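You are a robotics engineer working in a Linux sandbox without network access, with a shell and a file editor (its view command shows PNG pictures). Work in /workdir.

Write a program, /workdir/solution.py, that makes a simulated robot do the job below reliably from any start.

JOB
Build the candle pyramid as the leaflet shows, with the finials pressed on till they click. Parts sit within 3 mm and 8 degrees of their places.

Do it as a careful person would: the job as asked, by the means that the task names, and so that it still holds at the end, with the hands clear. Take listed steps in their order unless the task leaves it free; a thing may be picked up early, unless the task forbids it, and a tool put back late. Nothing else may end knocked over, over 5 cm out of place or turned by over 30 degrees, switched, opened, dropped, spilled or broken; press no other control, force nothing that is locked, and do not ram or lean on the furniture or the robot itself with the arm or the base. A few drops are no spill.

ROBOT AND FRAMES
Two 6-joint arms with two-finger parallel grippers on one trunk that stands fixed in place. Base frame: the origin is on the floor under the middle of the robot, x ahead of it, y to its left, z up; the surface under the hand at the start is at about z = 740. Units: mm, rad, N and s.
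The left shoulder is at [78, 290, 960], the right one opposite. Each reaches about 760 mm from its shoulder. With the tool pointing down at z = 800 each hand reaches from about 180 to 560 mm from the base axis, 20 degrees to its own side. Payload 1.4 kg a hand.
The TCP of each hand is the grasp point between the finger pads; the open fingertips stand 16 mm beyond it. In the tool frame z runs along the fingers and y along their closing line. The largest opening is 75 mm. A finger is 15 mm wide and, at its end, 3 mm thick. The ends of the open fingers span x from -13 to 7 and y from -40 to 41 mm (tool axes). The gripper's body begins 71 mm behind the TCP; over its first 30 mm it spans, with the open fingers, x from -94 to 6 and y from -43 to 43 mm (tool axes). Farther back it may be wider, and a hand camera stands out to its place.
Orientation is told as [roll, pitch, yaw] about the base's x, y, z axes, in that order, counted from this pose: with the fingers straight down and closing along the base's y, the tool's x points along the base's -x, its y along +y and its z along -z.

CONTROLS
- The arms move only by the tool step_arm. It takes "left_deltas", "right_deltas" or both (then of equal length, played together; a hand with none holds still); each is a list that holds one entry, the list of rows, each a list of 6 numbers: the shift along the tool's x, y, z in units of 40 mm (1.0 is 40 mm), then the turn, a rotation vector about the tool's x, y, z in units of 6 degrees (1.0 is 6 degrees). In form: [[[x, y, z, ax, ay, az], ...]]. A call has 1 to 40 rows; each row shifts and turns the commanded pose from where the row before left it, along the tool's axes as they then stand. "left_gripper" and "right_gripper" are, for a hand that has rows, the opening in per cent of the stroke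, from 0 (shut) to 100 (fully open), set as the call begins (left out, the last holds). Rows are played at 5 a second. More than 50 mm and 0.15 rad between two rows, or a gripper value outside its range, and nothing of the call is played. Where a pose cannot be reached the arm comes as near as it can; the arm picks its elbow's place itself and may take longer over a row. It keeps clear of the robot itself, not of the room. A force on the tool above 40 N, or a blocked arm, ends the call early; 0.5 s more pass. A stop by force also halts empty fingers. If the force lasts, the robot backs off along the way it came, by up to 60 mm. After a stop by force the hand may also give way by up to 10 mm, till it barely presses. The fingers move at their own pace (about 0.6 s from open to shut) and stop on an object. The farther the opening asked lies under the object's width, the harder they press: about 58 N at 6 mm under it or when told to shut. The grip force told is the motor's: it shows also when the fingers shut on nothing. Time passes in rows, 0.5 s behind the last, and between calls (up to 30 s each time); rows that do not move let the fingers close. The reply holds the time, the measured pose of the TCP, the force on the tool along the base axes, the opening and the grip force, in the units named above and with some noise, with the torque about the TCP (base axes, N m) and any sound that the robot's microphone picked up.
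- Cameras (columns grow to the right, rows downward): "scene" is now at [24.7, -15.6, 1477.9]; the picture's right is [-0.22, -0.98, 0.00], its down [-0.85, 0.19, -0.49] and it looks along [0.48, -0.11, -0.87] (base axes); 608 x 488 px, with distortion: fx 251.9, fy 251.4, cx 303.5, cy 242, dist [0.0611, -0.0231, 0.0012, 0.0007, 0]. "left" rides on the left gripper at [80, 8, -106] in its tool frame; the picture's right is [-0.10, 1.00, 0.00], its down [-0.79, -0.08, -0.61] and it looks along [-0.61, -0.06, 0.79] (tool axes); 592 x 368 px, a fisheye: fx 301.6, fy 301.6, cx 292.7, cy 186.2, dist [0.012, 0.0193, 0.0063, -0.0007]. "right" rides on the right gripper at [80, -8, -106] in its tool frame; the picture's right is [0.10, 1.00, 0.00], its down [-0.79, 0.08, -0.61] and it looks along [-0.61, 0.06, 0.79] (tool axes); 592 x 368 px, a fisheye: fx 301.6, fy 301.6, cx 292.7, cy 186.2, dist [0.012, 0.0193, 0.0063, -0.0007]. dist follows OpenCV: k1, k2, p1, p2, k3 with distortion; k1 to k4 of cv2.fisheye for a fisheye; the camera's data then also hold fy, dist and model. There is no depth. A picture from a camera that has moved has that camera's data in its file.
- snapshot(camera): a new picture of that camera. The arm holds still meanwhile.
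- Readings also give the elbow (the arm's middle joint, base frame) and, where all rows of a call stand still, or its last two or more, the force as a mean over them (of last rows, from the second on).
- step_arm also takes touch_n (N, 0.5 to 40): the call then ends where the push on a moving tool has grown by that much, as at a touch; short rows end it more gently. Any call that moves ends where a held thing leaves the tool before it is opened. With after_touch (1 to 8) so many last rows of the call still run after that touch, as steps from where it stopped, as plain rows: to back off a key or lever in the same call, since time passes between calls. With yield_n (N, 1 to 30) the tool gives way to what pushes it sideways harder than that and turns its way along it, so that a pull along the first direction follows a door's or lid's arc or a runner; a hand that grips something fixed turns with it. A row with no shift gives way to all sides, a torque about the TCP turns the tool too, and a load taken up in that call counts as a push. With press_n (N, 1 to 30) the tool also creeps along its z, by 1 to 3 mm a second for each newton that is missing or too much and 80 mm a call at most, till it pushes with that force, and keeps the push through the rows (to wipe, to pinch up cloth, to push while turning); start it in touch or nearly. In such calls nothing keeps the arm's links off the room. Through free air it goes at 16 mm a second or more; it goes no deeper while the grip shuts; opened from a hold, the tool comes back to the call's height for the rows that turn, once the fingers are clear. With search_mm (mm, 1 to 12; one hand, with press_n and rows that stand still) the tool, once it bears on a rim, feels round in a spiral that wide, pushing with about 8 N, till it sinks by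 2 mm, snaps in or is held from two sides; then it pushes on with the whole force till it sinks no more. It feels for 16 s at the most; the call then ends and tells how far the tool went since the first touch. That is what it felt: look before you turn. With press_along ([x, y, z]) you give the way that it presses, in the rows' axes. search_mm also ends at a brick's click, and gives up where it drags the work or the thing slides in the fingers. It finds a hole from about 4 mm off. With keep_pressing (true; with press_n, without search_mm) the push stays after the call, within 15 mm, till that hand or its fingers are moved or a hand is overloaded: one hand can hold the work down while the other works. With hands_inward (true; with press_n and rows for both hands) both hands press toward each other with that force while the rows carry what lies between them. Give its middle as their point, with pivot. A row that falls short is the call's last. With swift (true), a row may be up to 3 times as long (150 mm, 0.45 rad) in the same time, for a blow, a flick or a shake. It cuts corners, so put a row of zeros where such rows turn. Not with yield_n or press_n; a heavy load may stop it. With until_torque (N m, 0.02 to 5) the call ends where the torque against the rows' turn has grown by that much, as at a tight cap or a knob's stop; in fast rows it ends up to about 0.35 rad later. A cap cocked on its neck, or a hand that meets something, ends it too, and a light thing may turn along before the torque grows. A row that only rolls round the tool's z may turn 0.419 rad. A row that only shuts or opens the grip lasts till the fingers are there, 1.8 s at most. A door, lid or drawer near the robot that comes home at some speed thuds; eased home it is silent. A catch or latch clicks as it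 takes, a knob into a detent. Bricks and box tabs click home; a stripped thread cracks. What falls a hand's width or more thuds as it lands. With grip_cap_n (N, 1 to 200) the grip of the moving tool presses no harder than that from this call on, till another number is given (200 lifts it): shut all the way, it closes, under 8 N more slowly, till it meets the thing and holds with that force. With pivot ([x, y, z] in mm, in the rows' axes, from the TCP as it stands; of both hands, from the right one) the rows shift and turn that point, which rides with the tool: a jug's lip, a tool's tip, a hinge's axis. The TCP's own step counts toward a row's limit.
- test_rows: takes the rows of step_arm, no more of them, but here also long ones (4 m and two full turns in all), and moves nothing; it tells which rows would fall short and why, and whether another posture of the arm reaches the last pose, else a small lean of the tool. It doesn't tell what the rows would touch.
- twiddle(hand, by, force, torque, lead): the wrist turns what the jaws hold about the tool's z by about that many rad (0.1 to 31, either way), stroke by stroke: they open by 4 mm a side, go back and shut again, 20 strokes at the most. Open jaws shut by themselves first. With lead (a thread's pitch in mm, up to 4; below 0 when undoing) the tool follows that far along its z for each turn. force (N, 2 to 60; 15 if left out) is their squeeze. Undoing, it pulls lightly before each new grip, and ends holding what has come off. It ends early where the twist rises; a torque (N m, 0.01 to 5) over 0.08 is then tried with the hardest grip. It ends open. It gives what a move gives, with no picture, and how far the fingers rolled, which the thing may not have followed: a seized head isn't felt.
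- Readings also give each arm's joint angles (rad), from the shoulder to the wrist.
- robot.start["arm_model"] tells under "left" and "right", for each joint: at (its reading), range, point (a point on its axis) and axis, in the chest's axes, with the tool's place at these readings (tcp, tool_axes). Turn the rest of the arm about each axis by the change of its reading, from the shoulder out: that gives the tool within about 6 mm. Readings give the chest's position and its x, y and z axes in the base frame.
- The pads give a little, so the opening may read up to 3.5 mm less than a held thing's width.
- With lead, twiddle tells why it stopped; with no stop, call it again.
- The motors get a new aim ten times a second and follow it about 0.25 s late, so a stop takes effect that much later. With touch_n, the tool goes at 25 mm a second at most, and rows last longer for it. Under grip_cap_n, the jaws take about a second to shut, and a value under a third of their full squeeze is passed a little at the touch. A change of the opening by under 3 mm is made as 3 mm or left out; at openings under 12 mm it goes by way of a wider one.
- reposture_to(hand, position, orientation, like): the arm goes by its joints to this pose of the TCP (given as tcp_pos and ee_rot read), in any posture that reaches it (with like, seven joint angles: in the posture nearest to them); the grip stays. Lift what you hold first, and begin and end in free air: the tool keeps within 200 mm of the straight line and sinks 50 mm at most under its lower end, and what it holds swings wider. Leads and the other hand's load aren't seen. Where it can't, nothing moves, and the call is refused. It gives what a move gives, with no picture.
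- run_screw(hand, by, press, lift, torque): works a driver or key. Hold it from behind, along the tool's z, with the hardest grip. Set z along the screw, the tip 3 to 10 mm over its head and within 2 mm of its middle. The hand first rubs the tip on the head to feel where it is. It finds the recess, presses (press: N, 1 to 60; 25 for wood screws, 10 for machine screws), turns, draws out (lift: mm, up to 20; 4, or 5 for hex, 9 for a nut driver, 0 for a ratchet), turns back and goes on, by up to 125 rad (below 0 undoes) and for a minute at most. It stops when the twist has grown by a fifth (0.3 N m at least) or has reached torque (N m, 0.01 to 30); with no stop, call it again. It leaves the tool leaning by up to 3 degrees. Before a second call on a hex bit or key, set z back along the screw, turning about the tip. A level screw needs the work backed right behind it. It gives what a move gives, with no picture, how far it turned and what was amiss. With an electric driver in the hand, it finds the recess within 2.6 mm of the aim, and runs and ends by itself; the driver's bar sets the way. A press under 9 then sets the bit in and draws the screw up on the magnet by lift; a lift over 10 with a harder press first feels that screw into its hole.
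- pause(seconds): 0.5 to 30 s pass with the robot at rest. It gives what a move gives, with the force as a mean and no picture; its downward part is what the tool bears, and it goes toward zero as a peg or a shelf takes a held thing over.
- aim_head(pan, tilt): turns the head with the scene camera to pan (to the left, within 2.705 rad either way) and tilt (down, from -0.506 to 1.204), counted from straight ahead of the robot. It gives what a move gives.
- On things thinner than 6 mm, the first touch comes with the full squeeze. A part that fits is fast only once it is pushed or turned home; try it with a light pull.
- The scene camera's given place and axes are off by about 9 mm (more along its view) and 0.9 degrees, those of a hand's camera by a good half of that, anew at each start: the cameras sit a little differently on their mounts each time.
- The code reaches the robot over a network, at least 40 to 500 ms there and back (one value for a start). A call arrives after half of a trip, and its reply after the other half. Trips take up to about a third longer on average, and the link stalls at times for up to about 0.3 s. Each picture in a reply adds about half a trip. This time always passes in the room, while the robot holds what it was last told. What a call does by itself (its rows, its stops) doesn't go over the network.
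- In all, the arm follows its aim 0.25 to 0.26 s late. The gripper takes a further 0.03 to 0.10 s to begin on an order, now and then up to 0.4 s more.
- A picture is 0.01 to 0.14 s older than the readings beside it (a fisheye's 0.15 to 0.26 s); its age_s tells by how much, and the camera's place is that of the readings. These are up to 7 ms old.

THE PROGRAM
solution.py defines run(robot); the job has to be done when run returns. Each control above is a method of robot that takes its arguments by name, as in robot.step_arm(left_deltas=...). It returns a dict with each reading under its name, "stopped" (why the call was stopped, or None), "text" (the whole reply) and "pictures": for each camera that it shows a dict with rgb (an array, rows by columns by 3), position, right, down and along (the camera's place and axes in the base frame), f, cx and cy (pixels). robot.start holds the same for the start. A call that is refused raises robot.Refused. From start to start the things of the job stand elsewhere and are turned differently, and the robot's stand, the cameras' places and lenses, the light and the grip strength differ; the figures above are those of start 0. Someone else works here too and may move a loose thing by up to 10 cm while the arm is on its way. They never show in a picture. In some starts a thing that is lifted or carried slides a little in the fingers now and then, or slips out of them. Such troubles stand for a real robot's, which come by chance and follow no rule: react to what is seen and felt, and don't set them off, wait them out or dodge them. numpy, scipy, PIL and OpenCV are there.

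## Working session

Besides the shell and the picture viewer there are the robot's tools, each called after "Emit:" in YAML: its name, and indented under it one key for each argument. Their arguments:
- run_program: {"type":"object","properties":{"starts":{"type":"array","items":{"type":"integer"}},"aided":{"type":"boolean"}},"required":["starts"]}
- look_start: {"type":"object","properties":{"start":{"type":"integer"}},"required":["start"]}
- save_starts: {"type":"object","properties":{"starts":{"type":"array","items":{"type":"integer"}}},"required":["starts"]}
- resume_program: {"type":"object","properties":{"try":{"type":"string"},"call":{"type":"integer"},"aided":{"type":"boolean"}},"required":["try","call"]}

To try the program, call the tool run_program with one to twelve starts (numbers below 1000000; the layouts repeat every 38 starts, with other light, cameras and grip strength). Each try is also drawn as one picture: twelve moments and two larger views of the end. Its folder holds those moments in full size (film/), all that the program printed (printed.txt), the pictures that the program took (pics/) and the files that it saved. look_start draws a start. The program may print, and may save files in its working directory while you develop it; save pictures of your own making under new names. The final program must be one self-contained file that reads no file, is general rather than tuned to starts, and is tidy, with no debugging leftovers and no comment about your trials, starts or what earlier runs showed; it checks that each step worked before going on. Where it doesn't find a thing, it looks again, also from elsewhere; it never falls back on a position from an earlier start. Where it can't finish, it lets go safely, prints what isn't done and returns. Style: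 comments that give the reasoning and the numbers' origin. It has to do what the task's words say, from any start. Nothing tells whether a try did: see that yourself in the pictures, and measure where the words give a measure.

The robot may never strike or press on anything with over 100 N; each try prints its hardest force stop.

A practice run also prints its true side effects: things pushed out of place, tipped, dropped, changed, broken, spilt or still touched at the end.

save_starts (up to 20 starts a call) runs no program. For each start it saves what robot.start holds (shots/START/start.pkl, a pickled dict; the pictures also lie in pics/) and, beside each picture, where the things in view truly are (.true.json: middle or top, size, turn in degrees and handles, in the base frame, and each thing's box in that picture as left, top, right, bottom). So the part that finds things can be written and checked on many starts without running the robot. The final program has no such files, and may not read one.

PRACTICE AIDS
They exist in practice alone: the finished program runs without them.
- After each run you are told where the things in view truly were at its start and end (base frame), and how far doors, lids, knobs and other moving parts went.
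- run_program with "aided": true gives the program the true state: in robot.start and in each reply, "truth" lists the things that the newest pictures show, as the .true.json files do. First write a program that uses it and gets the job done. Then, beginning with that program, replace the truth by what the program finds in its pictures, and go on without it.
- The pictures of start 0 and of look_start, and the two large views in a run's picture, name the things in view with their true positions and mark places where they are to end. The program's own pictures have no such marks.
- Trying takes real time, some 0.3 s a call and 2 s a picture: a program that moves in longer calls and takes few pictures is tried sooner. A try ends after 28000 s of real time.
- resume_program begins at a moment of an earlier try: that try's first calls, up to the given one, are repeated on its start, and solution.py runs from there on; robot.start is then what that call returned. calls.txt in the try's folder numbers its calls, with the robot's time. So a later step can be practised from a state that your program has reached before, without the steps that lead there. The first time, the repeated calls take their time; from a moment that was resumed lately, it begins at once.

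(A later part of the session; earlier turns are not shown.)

Emit:
run_program:
  starts: [1009,1011,1017,1020,1023,1024,994,1007,1013,999,1021,996]
  aided: false

```text
start 1009: the program ran to its end; ended at 2267 s after 1085 calls; force stops 0; side effects: none; picture: runs/047_start1009/film.png
truly, at the start (base frame, mm): pyramid base middle [545.0, 10.0, 755.0], turned -90.0 degrees; maple turntable middle [426.0, -302.0, 753.0], turned 81.0 degrees; cherry crown middle [608.0, -229.0, 752.0], turned 27.0 degrees; fan shaft middle [358.0, -134.0, 825.0], turned -90.0 degrees; vane wheel middle [553.0, 230.0, 763.0], turned -94.0 degrees; maple pillar middle [420.0, 291.0, 822.0], turned -96.0 degrees; turned tree middle [314.0, -187.0, 767.0], turned -165.0 degrees; red candle middle [367.0, 296.0, 780.0], turned -96.0 degrees; maple pillar middle [416.0, 243.0, 822.0], turned -96.0 degrees; turned tree middle [301.0, 84.0, 767.0], turned 19.0 degrees; red candle middle [362.0, 248.0, 780.0], turned -96.0 degrees; maple pillar middle [411.0, 195.0, 822.0], turned -96.0 degrees; turned tree middle [413.0, 44.0, 767.0], turned -81.0 degrees; red candle middle [357.0, 201.0, 780.0], turned -96.0 degrees; maple pillar middle [406.0, 148.0, 822.0], turned -96.0 degrees; turned tree middle [416.0, -22.0, 767.0], turned 14.0 degrees
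truly, at the end (base frame, mm): pyramid base middle [526.0, 25.0, 755.0], turned -128.0 degrees; maple turntable middle [526.0, 25.0, 776.0], turned 143.0 degrees; cherry crown middle [526.0, 26.0, 883.0], turned 52.0 degrees; vane wheel middle [526.0, 26.0, 941.0], turned -118.0 degrees; maple pillar middle [519.0, 83.0, 818.0], turned -119.0 degrees; turned tree middle [502.0, 43.0, 791.0], turned -143.0 degrees; red candle middle [463.0, 75.0, 796.0], turned -104.0 degrees; maple pillar middle [468.0, 18.0, 819.0], turned -125.0 degrees; red candle middle [477.0, -37.0, 796.0], turned -138.0 degrees; turned tree middle [508.0, 1.0, 791.0], turned -37.0 degrees; red candle middle [576.0, 88.0, 796.0], turned -135.0 degrees; maple pillar middle [533.0, -32.0, 818.0], turned -115.0 degrees; walnut finial middle [584.0, 32.0, 895.0], turned -138.0 degrees; walnut finial middle [519.0, 83.0, 895.0], turned 93.0 degrees; walnut finial middle [468.0, 18.0, 895.0], turned -150.0 degrees; turned pot middle [360.0, 545.0, 759.0], turned -90.0 degrees
A turntable has been seen in its place.
A tree has been seen in its place.
A tree has been seen in its place.
A tree has been seen in its place.
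A tree has been seen in its place.
A pillar has been seen in its place.
A pillar has been seen in its place.
A pillar has been seen in its place.
A pillar has been seen in its place.
A candle has been seen in its place.
A candle has been seen in its place.
A candle has been seen in its place.
A candle has been seen in its place.
A crown has been seen in its place.
A finial has clicked on.
A finial has clicked on.
A finial has clicked on.
A finial has clicked on.
A fan shaft has been seen in its place.
A vane wheel has been seen in its place.
The pyramid is built.

start 1011: the program ran to its end; ended at 2218 s after 1022 calls; force stops 0; side effects: none; picture: runs/047_start1011/film.png
truly, at the start (base frame, mm): pyramid base middle [595.0, 60.0, 755.0], turned -90.0 degrees; maple turntable middle [485.0, -185.0, 753.0], turned -90.0 degrees; cherry crown middle [655.0, -136.0, 752.0], turned -100.0 degrees; fan shaft middle [408.0, -84.0, 825.0], turned -90.0 degrees; vane wheel middle [627.0, 271.0, 763.0], turned -91.0 degrees; maple pillar middle [477.0, 358.0, 822.0], turned -103.0 degrees; turned tree middle [353.0, 107.0, 767.0], turned 113.0 degrees; red candle middle [425.0, 370.0, 780.0], turned -103.0 degrees; maple pillar middle [467.0, 311.0, 822.0], turned -103.0 degrees; turned tree middle [358.0, 21.0, 767.0], turned 40.0 degrees; red candle middle [414.0, 323.0, 780.0], turned -103.0 degrees; maple pillar middle [456.0, 264.0, 822.0], turned -103.0 degrees; turned tree middle [505.0, -109.0, 767.0], turned -123.0 degrees; red candle middle [404.0, 276.0, 780.0], turned -103.0 degrees; maple pillar middle [446.0, 217.0, 822.0], turned -103.0 degrees; turned tree middle [599.0, -245.0, 767.0], turned 167.0 degrees
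truly, at the end (base frame, mm): pyramid base middle [589.0, 55.0, 755.0], turned -48.0 degrees; maple turntable middle [588.0, 54.0, 776.0], turned -48.0 degrees; cherry crown middle [655.0, -136.0, 752.0], turned -100.0 degrees; fan shaft middle [408.0, -84.0, 825.0], turned -90.0 degrees; vane wheel middle [627.0, 271.0, 763.0], turned -91.0 degrees; maple pillar middle [531.0, 58.0, 818.0], turned -145.0 degrees; turned tree middle [608.0, 32.0, 791.0], turned 125.0 degrees; red candle middle [648.0, 108.0, 796.0], turned -154.0 degrees; maple pillar middle [585.0, -3.0, 818.0], turned -129.0 degrees; turned tree middle [568.0, 77.0, 791.0], turned 22.0 degrees; red candle middle [535.0, 115.0, 796.0], turned -131.0 degrees; maple pillar middle [592.0, 113.0, 818.0], turned -120.0 degrees; turned tree middle [566.0, 34.0, 791.0], turned -133.0 degrees; red candle middle [642.0, -5.0, 796.0], turned -102.0 degrees; maple pillar middle [646.0, 51.0, 818.0], turned -114.0 degrees; turned tree middle [611.0, 74.0, 791.0], turned -159.0 degrees
A turntable has been seen in its place.
A tree has been seen in its place.
A tree has been seen in its place.
A tree has been seen in its place.
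A tree has been seen in its place.
A pillar has been seen in its place.
A pillar has been seen in its place.
A pillar has been seen in its place.
A pillar has been seen in its place.
A candle has been seen in its place.
Trouble: the candle is not where it was expected.
Trouble: the candle is not where it was seen.
Trouble: the right arm does not get to where it is sent.
Trouble: the right arm does not get to where it is sent.
A candle has been seen in its place.
A candle has been seen in its place.
Trouble: no part for this step can be got at.
Trouble: no part for this step can be got at.
Trouble: no part for this step can be got at.
Trouble: no part for this step can be got at.
Trouble: no part for this step can be got at.
Trouble: no part for this step can be got at.
Trouble: no part for this step can be got at.
Trouble: no part for this step can be got at.
Trouble: no part for this step can be got at.
Giving up: too many tries have failed.
Not done: 1 x candle.
Not done: 1 x crown.
Not done: 4 x finial.
Not done: 1 x fan shaft.
Not done: 1 x vane wheel.

start 1017: the program ran to its end; ended at 2706 s after 1423 calls; force stops 0; side effects: none; picture: runs/047_start1017/film.png
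truly, at the start (base frame, mm): pyramid base middle [531.0, 54.0, 755.0], turned -85.0 degrees; maple turntable middle [399.0, -150.0, 753.0], turned -89.0 degrees; cherry crown middle [535.0, -140.0, 752.0], turned -90.0 degrees; fan shaft middle [308.0, -84.0, 825.0], turned -90.0 degrees; vane wheel middle [528.0, 284.0, 763.0], turned -85.0 degrees; maple pillar middle [369.0, 362.0, 822.0], turned -81.0 degrees; turned tree middle [267.0, -32.0, 767.0], turned -115.0 degrees; red candle middle [315.0, 353.0, 780.0], turned -81.0 degrees; maple pillar middle [376.0, 315.0, 822.0], turned -81.0 degrees; turned tree middle [378.0, 101.0, 749.0], turned 89.0 degrees; red candle middle [323.0, 306.0, 780.0], turned -81.0 degrees; maple pillar middle [384.0, 267.0, 822.0], turned -81.0 degrees; turned tree middle [281.0, -126.0, 767.0], turned -79.0 degrees; red candle middle [331.0, 259.0, 780.0], turned -81.0 degrees; maple pillar middle [392.0, 220.0, 822.0], turned -81.0 degrees; turned tree middle [255.0, 271.0, 767.0], turned 45.0 degrees
truly, at the end (base frame, mm): pyramid base middle [508.0, 48.0, 755.0], turned -61.0 degrees; maple turntable middle [508.0, 48.0, 776.0], turned -61.0 degrees; cherry crown middle [508.0, 48.0, 883.0], turned -61.0 degrees; fan shaft middle [507.0, 48.0, 851.0], turned -65.0 degrees; vane wheel middle [507.0, 48.0, 941.0], turned -110.0 degrees; maple pillar middle [524.0, 104.0, 818.0], turned -117.0 degrees; turned tree middle [493.0, 74.0, 791.0], turned 2.0 degrees; red candle middle [469.0, 118.0, 796.0], turned -162.0 degrees; maple pillar middle [493.0, -8.0, 818.0], turned -119.0 degrees; turned tree middle [482.0, 33.0, 791.0], turned 57.0 degrees; red candle middle [439.0, 8.0, 796.0], turned -162.0 degrees;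 maple pillar middle [452.0, 64.0, 818.0], turned -106.0 degrees; red candle middle [548.0, -21.0, 796.0], turned -59.0 degrees; walnut finial middle [452.0, 64.0, 895.0], turned -106.0 degrees; walnut finial middle [493.0, -8.0, 895.0], turned -143.0 degrees; walnut finial middle [524.0, 104.0, 895.0], turned -172.0 degrees
A turntable has been seen in its place.
A tree has been seen in its place.
A tree has been seen in its place.
A tree has been seen in its place.
Trouble: the tree does not go in.
A tree has been seen in its place.
A pillar has been seen in its place.
A pillar has been seen in its place.
A pillar has been seen in its place.
A pillar has been seen in its place.
A candle has been seen in its place.
A candle has been seen in its place.
A candle has been seen in its place.
A candle has been seen in its place.
Trouble: the right arm stopped: stopped in row 10 (right hand): the held thing left the tool; the commanded pose is now the measured one.
Trouble: the crown has left the fingers.
A crown has been seen in its place.
A finial has clicked on.
A finial has clicked on.
A finial has clicked on.
A finial has clicked on.
A fan shaft has been seen in its place.
A vane wheel has been seen in its place.
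The pyramid is built.

start 1020: the program ran to its end; ended at 1991 s after 1038 calls; force stops 0; side effects: none; picture: runs/047_start1020/film.png
truly, at the start (base frame, mm): pyramid base middle [503.0, 106.0, 755.0], turned -90.0 degrees; maple turntable middle [393.0, -148.0, 753.0], turned -96.0 degrees; cherry crown middle [547.0, -92.0, 752.0], turned -174.0 degrees; fan shaft middle [308.0, -34.0, 825.0], turned -90.0 degrees; vane wheel middle [542.0, 315.0, 763.0], turned -88.0 degrees; maple pillar middle [363.0, 405.0, 822.0], turned -99.0 degrees; turned tree middle [418.0, 401.0, 767.0], turned 8.0 degrees; red candle middle [309.0, 414.0, 780.0], turned -99.0 degrees; maple pillar middle [355.0, 358.0, 822.0], turned -99.0 degrees; turned tree middle [274.0, -51.0, 767.0], turned 69.0 degrees; red candle middle [302.0, 366.0, 780.0], turned -99.0 degrees; maple pillar middle [348.0, 310.0, 822.0], turned -99.0 degrees; turned tree middle [443.0, -32.0, 767.0], turned -135.0 degrees; red candle middle [294.0, 319.0, 780.0], turned -99.0 degrees; maple pillar middle [340.0, 263.0, 822.0], turned -99.0 degrees; turned tree middle [263.0, 79.0, 767.0], turned 29.0 degrees
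truly, at the end (base frame, mm): pyramid base middle [502.0, 105.0, 755.0], turned -92.0 degrees; maple turntable middle [502.0, 105.0, 776.0], turned -89.0 degrees; cherry crown middle [502.0, 104.0, 882.0], turned 178.0 degrees; vane wheel middle [502.0, 105.0, 941.0], turned -112.0 degrees; maple pillar middle [462.0, 147.0, 818.0], turned -147.0 degrees; maple pillar middle [460.0, 65.0, 818.0], turned -146.0 degrees; turned tree middle [472.0, 105.0, 791.0], turned 26.0 degrees; red candle middle [504.0, 185.0, 796.0], turned -142.0 degrees; red candle middle [422.0, 107.0, 796.0], turned 169.0 degrees; red candle middle [499.0, 25.0, 796.0], turned -121.0 degrees; walnut finial middle [544.0, 144.0, 895.0], turned 140.0 degrees; walnut finial middle [462.0, 147.0, 895.0], turned -174.0 degrees; walnut finial middle [460.0, 65.0, 895.0], turned -162.0 degrees; felt dauber middle [310.0, 478.0, 767.0], turned -90.0 degrees; cherry jam plug middle [355.0, -500.0, 762.0], turned -90.0 degrees; turned lid middle [308.0, 555.0, 756.0], turned -90.0 degrees
A turntable has been seen in its place.
A tree has been seen in its place.
A tree has been seen in its place.
A tree has been seen in its place.
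A tree has been seen in its place.
A pillar has been seen in its place.
A pillar has been seen in its place.
A pillar has been seen in its place.
A pillar has been seen in its place.
A candle has been seen in its place.
A candle has been seen in its place.
A candle has been seen in its place.
A candle has been seen in its place.
A crown has been seen in its place.
A finial has clicked on.
A finial has clicked on.
A finial has clicked on.
A finial has clicked on.
A fan shaft has been seen in its place.
A vane wheel has been seen in its place.
The pyramid is built.

start 1023: the program ran to its end; ended at 2715 s after 1280 calls; force stops 0; side effects: none; picture: runs/047_start1023/film.png
truly, at the start (base frame, mm): pyramid base middle [629.0, -51.0, 755.0], turned -179.0 degrees; maple turntable middle [528.0, -282.0, 753.0], turned -170.0 degrees; cherry crown middle [696.0, -269.0, 752.0], turned -65.0 degrees; fan shaft middle [422.0, -209.0, 825.0], turned -87.0 degrees; vane wheel middle [697.0, 184.0, 763.0], turned -91.0 degrees; maple pillar middle [491.0, 212.0, 822.0], turned -92.0 degrees; turned tree middle [364.0, -56.0, 767.0], turned -94.0 degrees; red candle middle [437.0, 214.0, 780.0], turned -92.0 degrees; maple pillar middle [489.0, 164.0, 822.0], turned -92.0 degrees; turned tree middle [357.0, 17.0, 767.0], turned 47.0 degrees; red candle middle [435.0, 166.0, 780.0], turned -92.0 degrees; maple pillar middle [488.0, 116.0, 822.0], turned -92.0 degrees; turned tree middle [477.0, -51.0, 767.0], turned -10.0 degrees; red candle middle [434.0, 118.0, 780.0], turned -92.0 degrees; maple pillar middle [486.0, 68.0, 822.0], turned -92.0 degrees; turned tree middle [518.0, -206.0, 767.0], turned 88.0 degrees
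truly, at the end (base frame, mm): pyramid base middle [600.0, -76.0, 755.0], turned -146.0 degrees; maple turntable middle [599.0, -77.0, 776.0], turned -149.0 degrees; cherry crown middle [599.0, -76.0, 882.0], turned -56.0 degrees; fan shaft middle [599.0, -77.0, 851.0], turned -117.0 degrees; vane wheel middle [599.0, -77.0, 941.0], turned -101.0 degrees; maple pillar middle [542.0, -65.0, 818.0], turned -116.0 degrees; turned tree middle [584.0, -51.0, 791.0], turned -93.0 degrees; red candle middle [534.0, -121.0, 796.0], turned -125.0 degrees; maple pillar middle [589.0, -133.0, 818.0], turned -139.0 degrees; turned tree middle [625.0, -61.0, 791.0], turned 29.0 degrees; red candle middle [555.0, -11.0, 796.0], turned -108.0 degrees; maple pillar middle [610.0, -19.0, 818.0], turned -112.0 degrees; turned tree middle [615.0, -102.0, 791.0], turned -47.0 degrees; red candle middle [645.0, -142.0, 796.0], turned -76.0 degrees; maple pillar middle [656.0, -87.0, 818.0], turned -112.0 degrees; turned tree middle [574.0, -92.0, 791.0], turned 64.0 degrees
A turntable has been seen in its place.
A tree has been seen in its place.
A tree has been seen in its place.
A tree has been seen in its place.
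A tree has been seen in its place.
A pillar has been seen in its place.
A pillar has been seen in its place.
Trouble: a part of the pyramid does not show.
A pillar has been seen in its place.
A pillar has been seen in its place.
A candle has been seen in its place.
A candle has been seen in its place.
A candle has been seen in its place.
A candle has been seen in its place.
A crown has been seen in its place.
A finial has clicked on.
A finial has clicked on.
A finial has clicked on.
Trouble: the finial is not where it was seen.
A finial has clicked on.
Trouble: the base is not where it was expected.
A fan shaft has been seen in its place.
A vane wheel has been seen in its place.
The pyramid is built.

start 1024: the program ran to its end; ended at 2587 s after 1320 calls; force stops 0; side effects: none; picture: runs/047_start1024/film.png
truly, at the start (base frame, mm): pyramid base middle [545.0, 60.0, 755.0], turned -90.0 degrees; maple turntable middle [436.0, -201.0, 753.0], turned -84.0 degrees; cherry crown middle [609.0, -156.0, 752.0], turned -75.0 degrees; fan shaft middle [358.0, -84.0, 825.0], turned -90.0 degrees; vane wheel middle [588.0, 263.0, 763.0], turned -93.0 degrees; maple pillar middle [413.0, 367.0, 822.0], turned -98.0 degrees; turned tree middle [413.0, 124.0, 767.0], turned -84.0 degrees; red candle middle [360.0, 375.0, 780.0], turned -98.0 degrees; maple pillar middle [406.0, 319.0, 822.0], turned -98.0 degrees; turned tree middle [310.0, -226.0, 767.0], turned 155.0 degrees; red candle middle [353.0, 327.0, 780.0], turned -98.0 degrees; maple pillar middle [399.0, 272.0, 822.0], turned -98.0 degrees; turned tree middle [301.0, 61.0, 767.0], turned 41.0 degrees; red candle middle [346.0, 280.0, 780.0], turned -98.0 degrees; maple pillar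 middle [392.0, 224.0, 822.0], turned -98.0 degrees; turned tree middle [397.0, -109.0, 767.0], turned 69.0 degrees
truly, at the end (base frame, mm): pyramid base middle [525.0, 47.0, 755.0], turned -49.0 degrees; maple turntable middle [525.0, 47.0, 776.0], turned -55.0 degrees; cherry crown middle [525.0, 46.0, 883.0], turned -49.0 degrees; fan shaft middle [525.0, 46.0, 851.0], turned -66.0 degrees; vane wheel middle [525.0, 46.0, 941.0], turned -113.0 degrees; maple pillar middle [529.0, 105.0, 818.0], turned -132.0 degrees; red candle middle [473.0, 106.0, 796.0], turned -140.0 degrees; maple pillar middle [521.0, -11.0, 818.0], turned -126.0 degrees; turned tree middle [508.0, 71.0, 791.0], turned 58.0 degrees; red candle middle [465.0, -6.0, 796.0], turned -46.0 degrees; maple pillar middle [467.0, 50.0, 819.0], turned -108.0 degrees; turned tree middle [501.0, 29.0, 791.0], turned -37.0 degrees; walnut finial middle [466.0, 51.0, 895.0], turned 168.0 degrees; walnut finial middle [583.0, 43.0, 895.0], turned -150.0 degrees; walnut finial middle [529.0, 105.0, 895.0], turned -149.0 degrees; turned lid middle [358.0, 505.0, 756.0], turned -90.0 degrees
A turntable has been seen in its place.
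A tree has been seen in its place.
A tree has been seen in its place.
A tree has been seen in its place.
A tree has been seen in its place.
A pillar has been seen in its place.
A pillar has been seen in its place.
A pillar has been seen in its place.
A pillar has been seen in its place.
A candle has been seen in its place.
A candle has been seen in its place.
A candle has been seen in its place.
A candle has been seen in its place.
A crown has been seen in its place.
A finial has clicked on.
A finial has clicked on.
A finial has clicked on.
A finial has clicked on.
A fan shaft has been seen in its place.
A vane wheel has been seen in its place.
The pyramid is built.

start 994: the program ran to its end; ended at 2374 s after 1181 calls; force stops 0; side effects: none; picture: runs/047_start994/film.png
truly, at the start (base frame, mm): pyramid base middle [495.0, -40.0, 755.0], turned -90.0 degrees; maple turntable middle [336.0, -282.0, 753.0], turned -172.0 degrees; cherry crown middle [562.0, -255.0, 752.0], turned -88.0 degrees; fan shaft middle [308.0, -184.0, 825.0], turned -90.0 degrees; vane wheel middle [554.0, 176.0, 763.0], turned -91.0 degrees; maple pillar middle [359.0, 268.0, 822.0], turned -77.0 degrees; turned tree middle [364.0, -35.0, 767.0], turned -25.0 degrees; red candle middle [307.0, 256.0, 780.0], turned -77.0 degrees; maple pillar middle [370.0, 221.0, 822.0], turned -77.0 degrees; turned tree middle [258.0, 55.0, 767.0], turned -150.0 degrees; red candle middle [317.0, 209.0, 780.0], turned -77.0 degrees; maple pillar middle [381.0, 174.0, 822.0], turned -77.0 degrees; turned tree middle [359.0, -197.0, 767.0], turned -136.0 degrees; red candle middle [328.0, 162.0, 780.0], turned -77.0 degrees; maple pillar middle [391.0, 127.0, 822.0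], turned -77.0 degrees; turned tree middle [630.0, -22.0, 767.0], turned 127.0 degrees
truly, at the end (base frame, mm): pyramid base middle [491.0, -41.0, 755.0], turned -90.0 degrees; maple turntable middle [491.0, -41.0, 776.0], turned -180.0 degrees; cherry crown middle [491.0, -41.0, 883.0], turned -90.0 degrees; fan shaft middle [491.0, -41.0, 851.0], turned -88.0 degrees; vane wheel middle [491.0, -41.0, 941.0], turned -99.0 degrees; maple pillar middle [449.0, 0.0, 818.0], turned -106.0 degrees; turned tree middle [521.0, -41.0, 791.0], turned -64.0 degrees; red candle middle [411.0, -42.0, 796.0], turned -118.0 degrees; maple pillar middle [450.0, -82.0, 819.0], turned -104.0 degrees; red candle middle [492.0, -121.0, 796.0], turned -97.0 degrees; maple pillar middle [532.0, -82.0, 818.0], turned -110.0 degrees; turned tree middle [461.0, -41.0, 791.0], turned 173.0 degrees; red candle middle [491.0, 39.0, 796.0], turned -79.0 degrees; maple pillar middle [531.0, 0.0, 819.0], turned -99.0 degrees; turned tree middle [491.0, -71.0, 791.0], turned 178.0 degrees; red candle middle [571.0, -40.0, 797.0], turned -85.0 degrees
A turntable has been seen in its place.
A tree has been seen in its place.
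A tree has been seen in its place.
A tree has been seen in its place.
A tree has been seen in its place.
A pillar has been seen in its place.
A pillar has been seen in its place.
A pillar has been seen in its place.
A pillar has been seen in its place.
A candle has been seen in its place.
A candle has been seen in its place.
A candle has been seen in its place.
A candle has been seen in its place.
A crown has been seen in its place.
A finial has clicked on.
Trouble: a part of the pyramid does not show.
A finial has clicked on.
A finial has clicked on.
A finial has clicked on.
A fan shaft has been seen in its place.
A vane wheel has been seen in its place.
The pyramid is built.

start 1007: the program ran to its end; ended at 2038 s after 1055 calls; force stops 0; side effects: none; picture: runs/047_start1007/film.png
truly, at the start (base frame, mm): pyramid base middle [492.0, 92.0, 755.0], turned -92.0 degrees; maple turntable middle [270.0, -167.0, 753.0], turned -147.0 degrees; cherry crown middle [574.0, -150.0, 752.0], turned 1.0 degrees; fan shaft middle [258.0, -34.0, 825.0], turned -90.0 degrees; vane wheel middle [523.0, 301.0, 763.0], turned -92.0 degrees; maple pillar middle [298.0, 411.0, 822.0], turned -84.0 degrees; turned tree middle [412.0, -37.0, 767.0], turned 44.0 degrees; red candle middle [245.0, 405.0, 780.0], turned -84.0 degrees; maple pillar middle [304.0, 363.0, 822.0], turned -84.0 degrees; turned tree middle [365.0, -28.0, 767.0], turned 76.0 degrees; red candle middle [250.0, 357.0, 780.0], turned -84.0 degrees; maple pillar middle [309.0, 315.0, 822.0], turned -84.0 degrees; turned tree middle [295.0, 71.0, 767.0], turned -176.0 degrees; red candle middle [255.0, 309.0, 780.0], turned -84.0 degrees; maple pillar middle [314.0, 267.0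, 822.0], turned -84.0 degrees; turned tree middle [301.0, 162.0, 767.0], turned -126.0 degrees
truly, at the end (base frame, mm): pyramid base middle [489.0, 92.0, 755.0], turned -92.0 degrees; maple turntable middle [488.0, 92.0, 776.0], turned -93.0 degrees; cherry crown middle [488.0, 92.0, 883.0], turned -2.0 degrees; vane wheel middle [488.0, 92.0, 941.0], turned -132.0 degrees; maple pillar middle [449.0, 134.0, 818.0], turned -126.0 degrees; red candle middle [492.0, 171.0, 796.0], turned -147.0 degrees; maple pillar middle [446.0, 52.0, 818.0], turned -110.0 degrees; red candle middle [409.0, 95.0, 796.0], turned 163.0 degrees; turned tree middle [458.0, 94.0, 791.0], turned 161.0 degrees; red candle middle [486.0, 12.0, 796.0], turned -116.0 degrees; walnut finial middle [531.0, 131.0, 895.0], turned -141.0 degrees; walnut finial middle [446.0, 52.0, 895.0], turned 149.0 degrees; walnut finial middle [449.0, 134.0, 895.0], turned 169.0 degrees; felt dauber middle [260.0, 478.0, 767.0], turned -90.0 degrees; cherry jam plug middle [305.0, -500.0, 762.0], turned -90.0 degrees; turned lid middle [258.0, 555.0, 756.0], turned -90.0 degrees
A turntable has been seen in its place.
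A tree has been seen in its place.
A tree has been seen in its place.
A tree has been seen in its place.
A tree has been seen in its place.
A pillar has been seen in its place.
A pillar has been seen in its place.
A pillar has been seen in its place.
A pillar has been seen in its place.
A candle has been seen in its place.
A candle has been seen in its place.
A candle has been seen in its place.
A candle has been seen in its place.
Trouble: the crown has swung in the fingers.
A crown has been seen in its place.
A finial has clicked on.
A finial has clicked on.
A finial has clicked on.
A finial has clicked on.
A fan shaft has been seen in its place.
A vane wheel has been seen in its place.
The pyramid is built.

start 1013: the program ran to its end; ended at 3008 s after 1485 calls; force stops 0; side effects: none; picture: runs/047_start1013/film.png
truly, at the start (base frame, mm): pyramid base middle [608.0, 8.0, 755.0], turned -89.0 degrees; maple turntable middle [576.0, -257.0, 753.0], turned -95.0 degrees; cherry crown middle [742.0, -218.0, 752.0], turned 107.0 degrees; fan shaft middle [408.0, -134.0, 825.0], turned -90.0 degrees; vane wheel middle [641.0, 220.0, 763.0], turned -84.0 degrees; maple pillar middle [504.0, 293.0, 822.0], turned -90.0 degrees; turned tree middle [376.0, 339.0, 767.0], turned 140.0 degrees; red candle middle [450.0, 294.0, 780.0], turned -90.0 degrees; maple pillar middle [504.0, 245.0, 822.0], turned -90.0 degrees; turned tree middle [353.0, 93.0, 767.0], turned 10.0 degrees; red candle middle [450.0, 246.0, 780.0], turned -90.0 degrees; maple pillar middle [504.0, 197.0, 822.0], turned -90.0 degrees; turned tree middle [460.0, 0.0, 767.0], turned 121.0 degrees; red candle middle [450.0, 198.0, 780.0], turned -90.0 degrees;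 maple pillar middle [503.0, 149.0, 822.0], turned -90.0 degrees; turned tree middle [446.0, -43.0, 767.0], turned 52.0 degrees
truly, at the end (base frame, mm): pyramid base middle [604.0, -25.0, 755.0], turned -124.0 degrees; maple turntable middle [604.0, -25.0, 776.0], turned -34.0 degrees; cherry crown middle [604.0, -24.0, 882.0], turned 146.0 degrees; fan shaft middle [604.0, -25.0, 851.0], turned -82.0 degrees; vane wheel middle [603.0, -25.0, 941.0], turned -114.0 degrees; maple pillar middle [593.0, 32.0, 818.0], turned -112.0 degrees; red candle middle [538.0, 20.0, 796.0], turned -143.0 degrees; maple pillar middle [547.0, -36.0, 818.0], turned -128.0 degrees; turned tree middle [629.0, -41.0, 791.0], turned 24.0 degrees; red candle middle [560.0, -91.0, 796.0], turned -152.0 degrees; maple pillar middle [616.0, -81.0, 818.0], turned -128.0 degrees; turned tree middle [579.0, -8.0, 791.0], turned -177.0 degrees; red candle middle [649.0, 41.0, 796.0], turned -135.0 degrees; maple pillar middle [661.0, -13.0, 818.0], turned -116.0 degrees; turned tree middle [587.0, -50.0, 791.0], turned 118.0 degrees; red candle middle [671.0, -69.0, 796.0], turned -35.0 degrees
Trouble: the pyramid is not as it was.
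A turntable has been seen in its place.
A tree has been seen in its place.
Trouble: the tree is not between the fingers.
Trouble: the tree is not where it was seen.
A tree has been seen in its place.
A tree has been seen in its place.
A tree has been seen in its place.
A pillar has been seen in its place.
A pillar has been seen in its place.
A pillar has been seen in its place.
A pillar has been seen in its place.
A candle has been seen in its place.
A candle has been seen in its place.
A candle has been seen in its place.
A candle has been seen in its place.
A crown has been seen in its place.
A finial has clicked on.
A finial has clicked on.
A finial has clicked on.
A finial has clicked on.
A fan shaft has been seen in its place.
A vane wheel has been seen in its place.
The pyramid is built.

start 999: the program ran to its end; ended at 1275 s after 463 calls; force stops 0; side effects: py tree0 on the floor; picture: runs/047_start999/film.png
truly, at the start (base frame, mm): pyramid base middle [595.0, 10.0, 755.0], turned -90.0 degrees; maple turntable middle [495.0, -251.0, 753.0], turned -82.0 degrees; cherry crown middle [692.0, -204.0, 752.0], turned -88.0 degrees; fan shaft middle [408.0, -134.0, 825.0], turned -90.0 degrees; vane wheel middle [655.0, 226.0, 763.0], turned -97.0 degrees; maple pillar middle [443.0, 303.0, 822.0], turned -83.0 degrees; turned tree middle [366.0, -66.0, 767.0], turned 0.0 degrees; red candle middle [390.0, 297.0, 780.0], turned -83.0 degrees; maple pillar middle [449.0, 255.0, 822.0], turned -83.0 degrees; turned tree middle [723.0, 39.0, 767.0], turned 32.0 degrees; red candle middle [395.0, 249.0, 780.0], turned -83.0 degrees; maple pillar middle [454.0, 207.0, 822.0], turned -83.0 degrees; turned tree middle [359.0,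 -303.0, 767.0], turned 161.0 degrees; red candle middle [401.0, 201.0, 780.0], turned -83.0 degrees; maple pillar middle [460.0, 160.0, 822.0], turned -83.0 degrees; turned tree middle [609.0, -309.0, 767.0], turned 32.0 degrees
truly, at the end (base frame, mm): pyramid base middle [548.0, -10.0, 755.0], turned -36.0 degrees; maple turntable middle [548.0, -10.0, 776.0], turned -36.0 degrees; cherry crown middle [692.0, -204.0, 752.0], turned -88.0 degrees; fan shaft middle [408.0, -134.0, 825.0], turned -90.0 degrees; vane wheel middle [655.0, 226.0, 763.0], turned -97.0 degrees; maple pillar middle [443.0, 303.0, 822.0], turned -83.0 degrees; turned tree middle [363.0, 5.0, 9.0], turned 12.0 degrees; red candle middle [390.0, 297.0, 780.0], turned -83.0 degrees; maple pillar middle [449.0, 255.0, 822.0], turned -83.0 degrees; turned tree middle [530.0, -34.0, 791.0], turned 32.0 degrees; red candle middle [395.0, 249.0, 780.0], turned -83.0 degrees; maple pillar middle [454.0, 207.0, 822.0], turned -83.0 degrees; turned tree middle [566.0, 14.0, 791.0], turned -135.0 degrees; red candle middle [401.0, 201.0, 780.0], turned -83.0 degrees; maple pillar middle [460.0, 160.0, 822.0], turned -83.0 degrees; turned tree middle [572.0, -28.0, 791.0], turned 87.0 degrees
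A turntable has been seen in its place.
Trouble: the tree is not between the fingers.
A tree has been seen in its place.
A tree has been seen in its place.
Trouble: the tree is not where it was seen.
A tree has been seen in its place.
Trouble: no part for this step can be got at.
Trouble: no part for this step can be got at.
Trouble: no part for this step can be got at.
Trouble: no part for this step can be got at.
Trouble: no part for this step can be got at.
Trouble: no part for this step can be got at.
Trouble: no part for this step can be got at.
Trouble: no part for this step can be got at.
Trouble: no part for this step can be got at.
Giving up: too many tries have failed.
Not done: 1 x tree.
Not done: 4 x pillar.
Not done: 4 x candle.
Not done: 1 x crown.
Not done: 4 x finial.
Not done: 1 x fan shaft.
Not done: 1 x vane wheel.

start 1021: the program ran to its end; ended at 2478 s after 1210 calls; force stops 0; side effects: none; picture: runs/047_start1021/film.png
truly, at the start (base frame, mm): pyramid base middle [580.0, 121.0, 755.0], turned -87.0 degrees; maple turntable middle [435.0, -111.0, 753.0], turned -94.0 degrees; cherry crown middle [580.0, -94.0, 752.0], turned -89.0 degrees; fan shaft middle [332.0, -42.0, 825.0], turned -93.0 degrees; vane wheel middle [580.0, 321.0, 763.0], turned 0.0 degrees; maple pillar middle [398.0, 408.0, 822.0], turned -86.0 degrees; turned tree middle [336.0, -96.0, 767.0], turned -144.0 degrees; red candle middle [344.0, 404.0, 780.0], turned -86.0 degrees; maple pillar middle [401.0, 360.0, 822.0], turned -86.0 degrees; turned tree middle [303.0, 115.0, 767.0], turned 144.0 degrees; red candle middle [347.0, 356.0, 780.0], turned -86.0 degrees; maple pillar middle [405.0, 313.0, 822.0], turned -86.0 degrees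; turned tree middle [464.0, 354.0, 767.0], turned 112.0 degrees; red candle middle [351.0, 309.0, 780.0], turned -86.0 degrees; maple pillar middle [408.0, 265.0, 822.0], turned -86.0 degrees; turned tree middle [329.0, -202.0, 767.0], turned 15.0 degrees
truly, at the end (base frame, mm): pyramid base middle [543.0, 118.0, 755.0], turned -73.0 degrees; maple turntable middle [543.0, 118.0, 776.0], turned -70.0 degrees; cherry crown middle [543.0, 118.0, 883.0], turned -73.0 degrees; fan shaft middle [543.0, 118.0, 851.0], turned -62.0 degrees; vane wheel middle [543.0, 118.0, 941.0], turned -33.0 degrees; maple pillar middle [516.0, 66.0, 818.0], turned -129.0 degrees; maple pillar middle [491.0, 145.0, 819.0], turned -118.0 degrees; turned tree middle [515.0, 108.0, 791.0], turned 145.0 degrees; red candle middle [520.0, 194.0, 796.0], turned -157.0 degrees; turned tree middle [532.0, 146.0, 791.0], turned -89.0 degrees; red candle middle [467.0, 94.0, 796.0], turned -147.0 degrees; red candle middle [567.0, 42.0, 796.0], turned -88.0 degrees; walnut finial middle [516.0, 66.0, 895.0], turned 171.0 degrees; walnut finial middle [570.0, 169.0, 895.0], turned -146.0 degrees; walnut finial middle [491.0, 145.0, 895.0], turned -144.0 degrees; felt dauber middle [360.0, 478.0, 767.0], turned -90.0 degrees
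A turntable has been seen in its place.
A tree has been seen in its place.
A tree has been seen in its place.
A tree has been seen in its place.
A tree has been seen in its place.
A pillar has been seen in its place.
A pillar has been seen in its place.
A pillar has been seen in its place.
A pillar has been seen in its place.
A candle has been seen in its place.
A candle has been seen in its place.
A candle has been seen in its place.
A candle has been seen in its place.
A crown has been seen in its place.
A finial has clicked on.
A finial has clicked on.
A finial has clicked on.
A finial has clicked on.
A fan shaft has been seen in its place.
A vane wheel has been seen in its place.
The pyramid is built.

start 996: the program ran to its end; ended at 2243 s after 1176 calls; force stops 0; side effects: py finial2 is still touched; picture: runs/047_start996/film.png
truly, at the start (base frame, mm): pyramid base middle [545.0, 10.0, 755.0], turned -90.0 degrees; maple turntable middle [481.0, -190.0, 753.0], turned -85.0 degrees; cherry crown middle [634.0, -235.0, 752.0], turned -109.0 degrees; fan shaft middle [358.0, -134.0, 825.0], turned -90.0 degrees; vane wheel middle [622.0, 227.0, 763.0], turned -95.0 degrees; maple pillar middle [408.0, 320.0, 822.0], turned -93.0 degrees; turned tree middle [307.0, -22.0, 767.0], turned 74.0 degrees; red candle middle [354.0, 323.0, 780.0], turned -93.0 degrees; maple pillar middle [405.0, 272.0, 822.0], turned -93.0 degrees; turned tree middle [417.0, -101.0, 767.0], turned 111.0 degrees; red candle middle [352.0, 275.0, 780.0], turned -93.0 degrees; maple pillar middle [403.0, 224.0, 822.0], turned -93.0 degrees; turned tree middle [321.0, -89.0, 767.0], turned -30.0 degrees; red candle middle [349.0, 227.0, 780.0],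 turned -93.0 degrees; maple pillar middle [401.0, 176.0, 822.0], turned -93.0 degrees; turned tree middle [371.0, -307.0, 767.0], turned -177.0 degrees
truly, at the end (base frame, mm): pyramid base middle [528.0, -72.0, 755.0], turned -53.0 degrees; maple turntable middle [528.0, -72.0, 776.0], turned -56.0 degrees; cherry crown middle [528.0, -72.0, 883.0], turned -53.0 degrees; fan shaft middle [358.0, -134.0, 825.0], turned -90.0 degrees; vane wheel middle [622.0, 227.0, 763.0], turned -95.0 degrees; maple pillar middle [471.0, -64.0, 818.0], turned -135.0 degrees; turned tree middle [511.0, -47.0, 791.0], turned 89.0 degrees; red candle middle [593.0, -25.0, 796.0], turned -127.0 degrees; maple pillar middle [520.0, -129.0, 819.0], turned -154.0 degrees; red candle middle [465.0, -120.0, 796.0], turned -94.0 degrees; maple pillar middle [536.0, -15.0, 818.0], turned -130.0 degrees; turned tree middle [503.0, -88.0, 791.0], turned 4.0 degrees; red candle middle [482.0, -8.0, 796.0], turned -78.0 degrees; maple pillar middle [586.0, -80.0, 818.0], turned -116.0 degrees; turned tree middle [553.0, -55.0, 791.0], turned -134.0 degrees; red candle middle [576.0, -136.0, 796.0], turned -83.0 degrees
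A turntable has been seen in its place.
A tree has been seen in its place.
A tree has been seen in its place.
A tree has been seen in its place.
Trouble: the right arm stopped: a row fell short.
A tree has been seen in its place.
A pillar has been seen in its place.
A pillar has been seen in its place.
A pillar has been seen in its place.
A pillar has been seen in its place.
A candle has been seen in its place.
A candle has been seen in its place.
A candle has been seen in its place.
A candle has been seen in its place.
A crown has been seen in its place.
Trouble: the finial lies otherwise than it seemed.
A finial has clicked on.
A finial has clicked on.
A finial has clicked on.
Trouble: the right arm stopped: a row fell short.
Trouble: the left arm stopped: a row fell short.
Trouble: the left arm stopped: a row fell short.
Trouble: the left arm stopped: a row fell short.
Trouble: the left arm stopped: a row fell short.
Giving up: an arm cannot get clear.
Not done: 1 x finial.
Not done: 1 x fan shaft.
Not done: 1 x vane wheel.
```

```bash
cd /workdir && ls runs/047_start1011 runs/047_start1011/film && ls runs/047_start1011/pics | wc -l && head -5 runs/047_start1011/calls.txt && cat tr.py && cat lk2.py && wc -l src/*
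```

```text
runs/047_start1011:
calls.txt
film
film.png
pics
printed.txt
solution.py

runs/047_start1011/film:
00_0s.png
01_39s.png
02_139s.png
03_262s.png
04_369s.png
05_568s.png
06_778s.png
07_1190s.png
08_1378s.png
09_1593s.png
10_1940s.png
11_2218s.png
600
1 0.9 s reposture_to
2 4.3 s step_arm
3 5.2 s reposture_to
4 8.6 s step_arm
5 9.8 s aim_head
"""tr.py RUN ARM FROM TO: per call, joint changes (mrad) and leads at the last moving row"""
import sys; A=sys.argv[1:]
exec(open('/workdir/st.py').read())
run,k,lo,hi=A[0],int(A[1]),int(A[2]),int(A[3]); b,L=state(run,lo); a=b.arms[k]; C=commanded(L,a); prev=None
print('leads',(a.leads.T*1000).round().astype(int).tolist(),'sense',a.sense)
f=lambda v:' '.join('%4d'%x for x in np.round(v*1000))
for i in range(lo,hi+1):
    if i in C:
        q=a.motors_in(L[i][2])
        if prev is None: print('q',q,'scatter',(setto(b,L,i),a.scatter()*1000)[1]); prev=q; p0=np.array(L[i][2][a.name+'_tcp_pos'])
        print(i,'%2d'%len(C[i]),'dq',f(q-prev),'| lead',f(C[i][-2]-q),'| p',(np.array(L[i][2][a.name+'_tcp_pos'])-p0).round(1).tolist()); prev=q
import sys,cv2,glob,numpy as np
ims=[]
for x in sys.argv[1:]:
    run,ns=x.split(':')
    for n in ns.split(','):
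        im=cv2.imread('/workdir/runs/%s/look%03d.jpg'%(run,int(n))); ims+=[im[:,k:k+600].copy() for k in range(0,im.shape[1],600)]; cv2.putText(ims[-1],run[9:]+':'+n,(5,35),0,1.2,(0,255,255),3)
c=min(len(ims),3 if len(ims) in(3,5,6,9) else 4 if len(ims)>6 else 2); ims+=[0*ims[0]]*(-len(ims)%c); S=np.vstack([np.hstack(ims[k:k+c]) for k in range(0,len(ims),c)])
f=min(1,1500/S.shape[1],1130/S.shape[0]); cv2.imwrite('/workdir/tmp/a.png',cv2.resize(S,None,fx=f,fy=f,interpolation=cv2.INTER_AREA))
    43 src/dev_job.py
    16 src/dev_rec.py
   167 src/p1_frames.py
   289 src/p2_shapes.py
   353 src/p3_vision.py
   385 src/p4_arm.py
   349 src/p5_survey.py
   260 src/p6_plan.py
   408 src/p7_hands.py
   542 src/p8_job.py
    15 src/p9_run.py
  2827 total
```

View /workdir/runs/047_start1011/film.png

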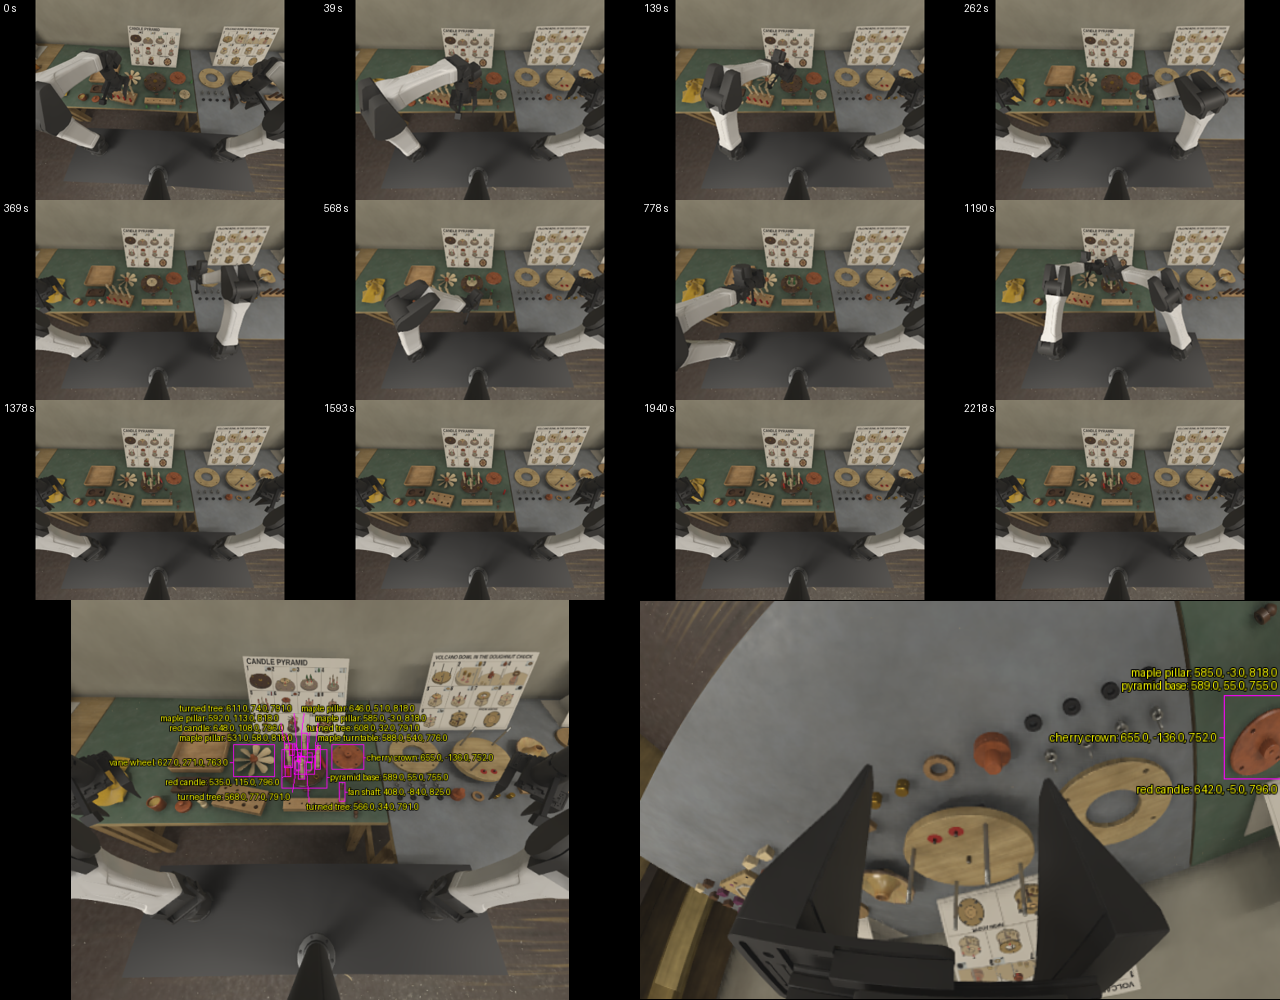

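```bash
cd /workdir && ls runs/047_start1011/pics | grep png | awk -F_ '{printf "%s ", $0}' | fold -w 3000 | head -3; python - <<'E'
import cv2,numpy as np
ims=[cv2.imread('runs/047_start1011/film/'+n) for n in ['06_778s.png','07_1190s.png','08_1378s.png','11_2218s.png']]
print(ims[0].shape)
ims=[cv2.resize(i[110:290,130:430],None,fx=2.5,fy=2.5,interpolation=cv2.INTER_CUBIC) for i in ims]
cv2.imwrite('tmp/a.png',np.vstack([np.hstack(ims[:2]),np.hstack(ims[2:])]))
E
```

```text
000_left.png 000_right.png 000_scene.png 007_scene.png 010_left.png 012_left.png 015_left.png 017_left.png 020_left.png 022_left.png 025_left.png 027_left.png 030_left.png 034_right.png 036_right.png 039_right.png 041_right.png 044_right.png 046_right.png 049_right.png 051_right.png 054_right.png 056_scene.png 061_left.png 065_left.png 073_left.png 078_left.png 080_left.png 089_left.png 097_right.png 1000_left.png 1002_left.png 1004_left.png 1006_left.png 1008_left.png 100_right.png 1010_left.png 1012_left.png 1014_left.png 1017_right.png 1019_right.png 1021_right.png 1023_right.png 1025_right.png 1028_right.png 1030_right.png 1032_right.png 1034_right.png 1036_scene.png 1038_left.png 103_right.png 1040_left.png 1043_left.png 1045_left.png 1047_left.png 1049_left.png 1051_left.png 1053_left.png 1055_left.png 1058_right.png 1060_right.png 1062_right.png 1064_right.png 1066_right.png 1068_right.png 1070_right.png 1072_right.png 1074_right.png 117_right.png 118_left.png 124_right.png 125_left.png 128_right.png 129_left.png 134_right.png 135_left.png 148_right.png 151_right.png 157_right.png 169_right.png 170_left.png 178_right.png 179_left.png 185_right.png 186_left.png 189_right.png 190_left.png 193_right.png 194_left.png 198_right.png 199_left.png 211_left.png 215_left.png 219_left.png 240_left.png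 241_right.png 245_left.png 246_right.png 251_left.png 252_right.png 254_left.png 255_right.png 259_left.png 260_right.png 268_left.png 272_left.png 277_left.png 287_left.png 288_right.png 297_left.png 298_right.png 304_left.png 305_right.png 307_left.png 308_right.png 310_left.png 311_right.png 315_left.png 316_right.png 326_right.png 331_right.png 335_right.png 346_right.png 347_left.png 356_right.png 357_left.png 361_right.png 362_left.png 364_right.png 365_left.png 367_right.png 368_left.png 371_right.png 372_left.png 376_right.png 377_left.png 387_left.png 390_left.png 395_left.png 407_left.png 408_right.png 415_left.png 416_right.png 418_left.png 419_right.png 422_left.png 423_right.png 429_left.png 430_right.png 438_left.png 441_left.png 445_left.png 456_left.png 457_right.png 461_left.png 462_right.png 464_left.png 465_right.png 471_left.png 472_right.png 480_left.png 483_left.png 488_left.png 502_left.png 503_right.png 510_left.png 511_right.png 515_left.png 516_right.png 520_left.png 521_right.png 523_left.png 524_right.png 530_left.png 531_right.png 541_left.png 544_left.png 548_left.png 559_left.png 560_right.png 566_left.png 567_right.png 569_left.png 570_right.png 572_left.png 573_right.png 579_left.png 580_right.png 588_left.png 594_left.png 600_left.png 610_left.png 611_right.png 621_left.png 622_right.png 624_left.png 625_right.png 627_left.png 628_right.png 631_left.png 632_right.png 641_left.png 642_right.png 651_right.png 655_right.png 660_right.png 677_right.png 678_left.png 681_right.png 682_left.png 685_right.png 686_left.png 698_right.png 699_left.png 708_right.png 711_scene.png 713_left.png 715_left.png 717_left.png 719_left.png 
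721_left.png 723_left.png 725_left.png 727_left.png 729_left.png 732_right.png 734_right.png 736_right.png 738_right.png 740_right.png 742_right.png 745_right.png 753_right.png 756_right.png 762_right.png 776_right.png 777_left.png 791_right.png 801_scene.png 803_left.png 806_left.png 808_left.png 810_left.png 812_left.png 814_left.png 816_left.png 818_left.png 821_right.png 823_right.png 825_right.png 827_right.png 829_right.png 831_right.png 833_right.png 835_right.png 840_right.png 845_right.png 850_right.png 857_right.png 858_left.png 878_right.png 879_left.png 883_right.png 884_left.png 887_right.png 888_left.png 897_right.png 898_left.png 904_left.png 909_left.png 913_left.png 925_left.png 926_right.png 936_left.png 937_right.png 941_left.png 942_right.png 944_left.png 945_right.png 954_left.png 955_right.png 961_scene.png 963_left.png 965_left.png 967_left.png 969_left.png 971_left.png 973_left.png 975_left.png 978_right.png 980_right.png 982_right.png 984_right.png 986_right.png 988_right.png 990_right.png 992_right.png 994_right.png 996_scene.png 998_left.png (400, 640, 3)
```

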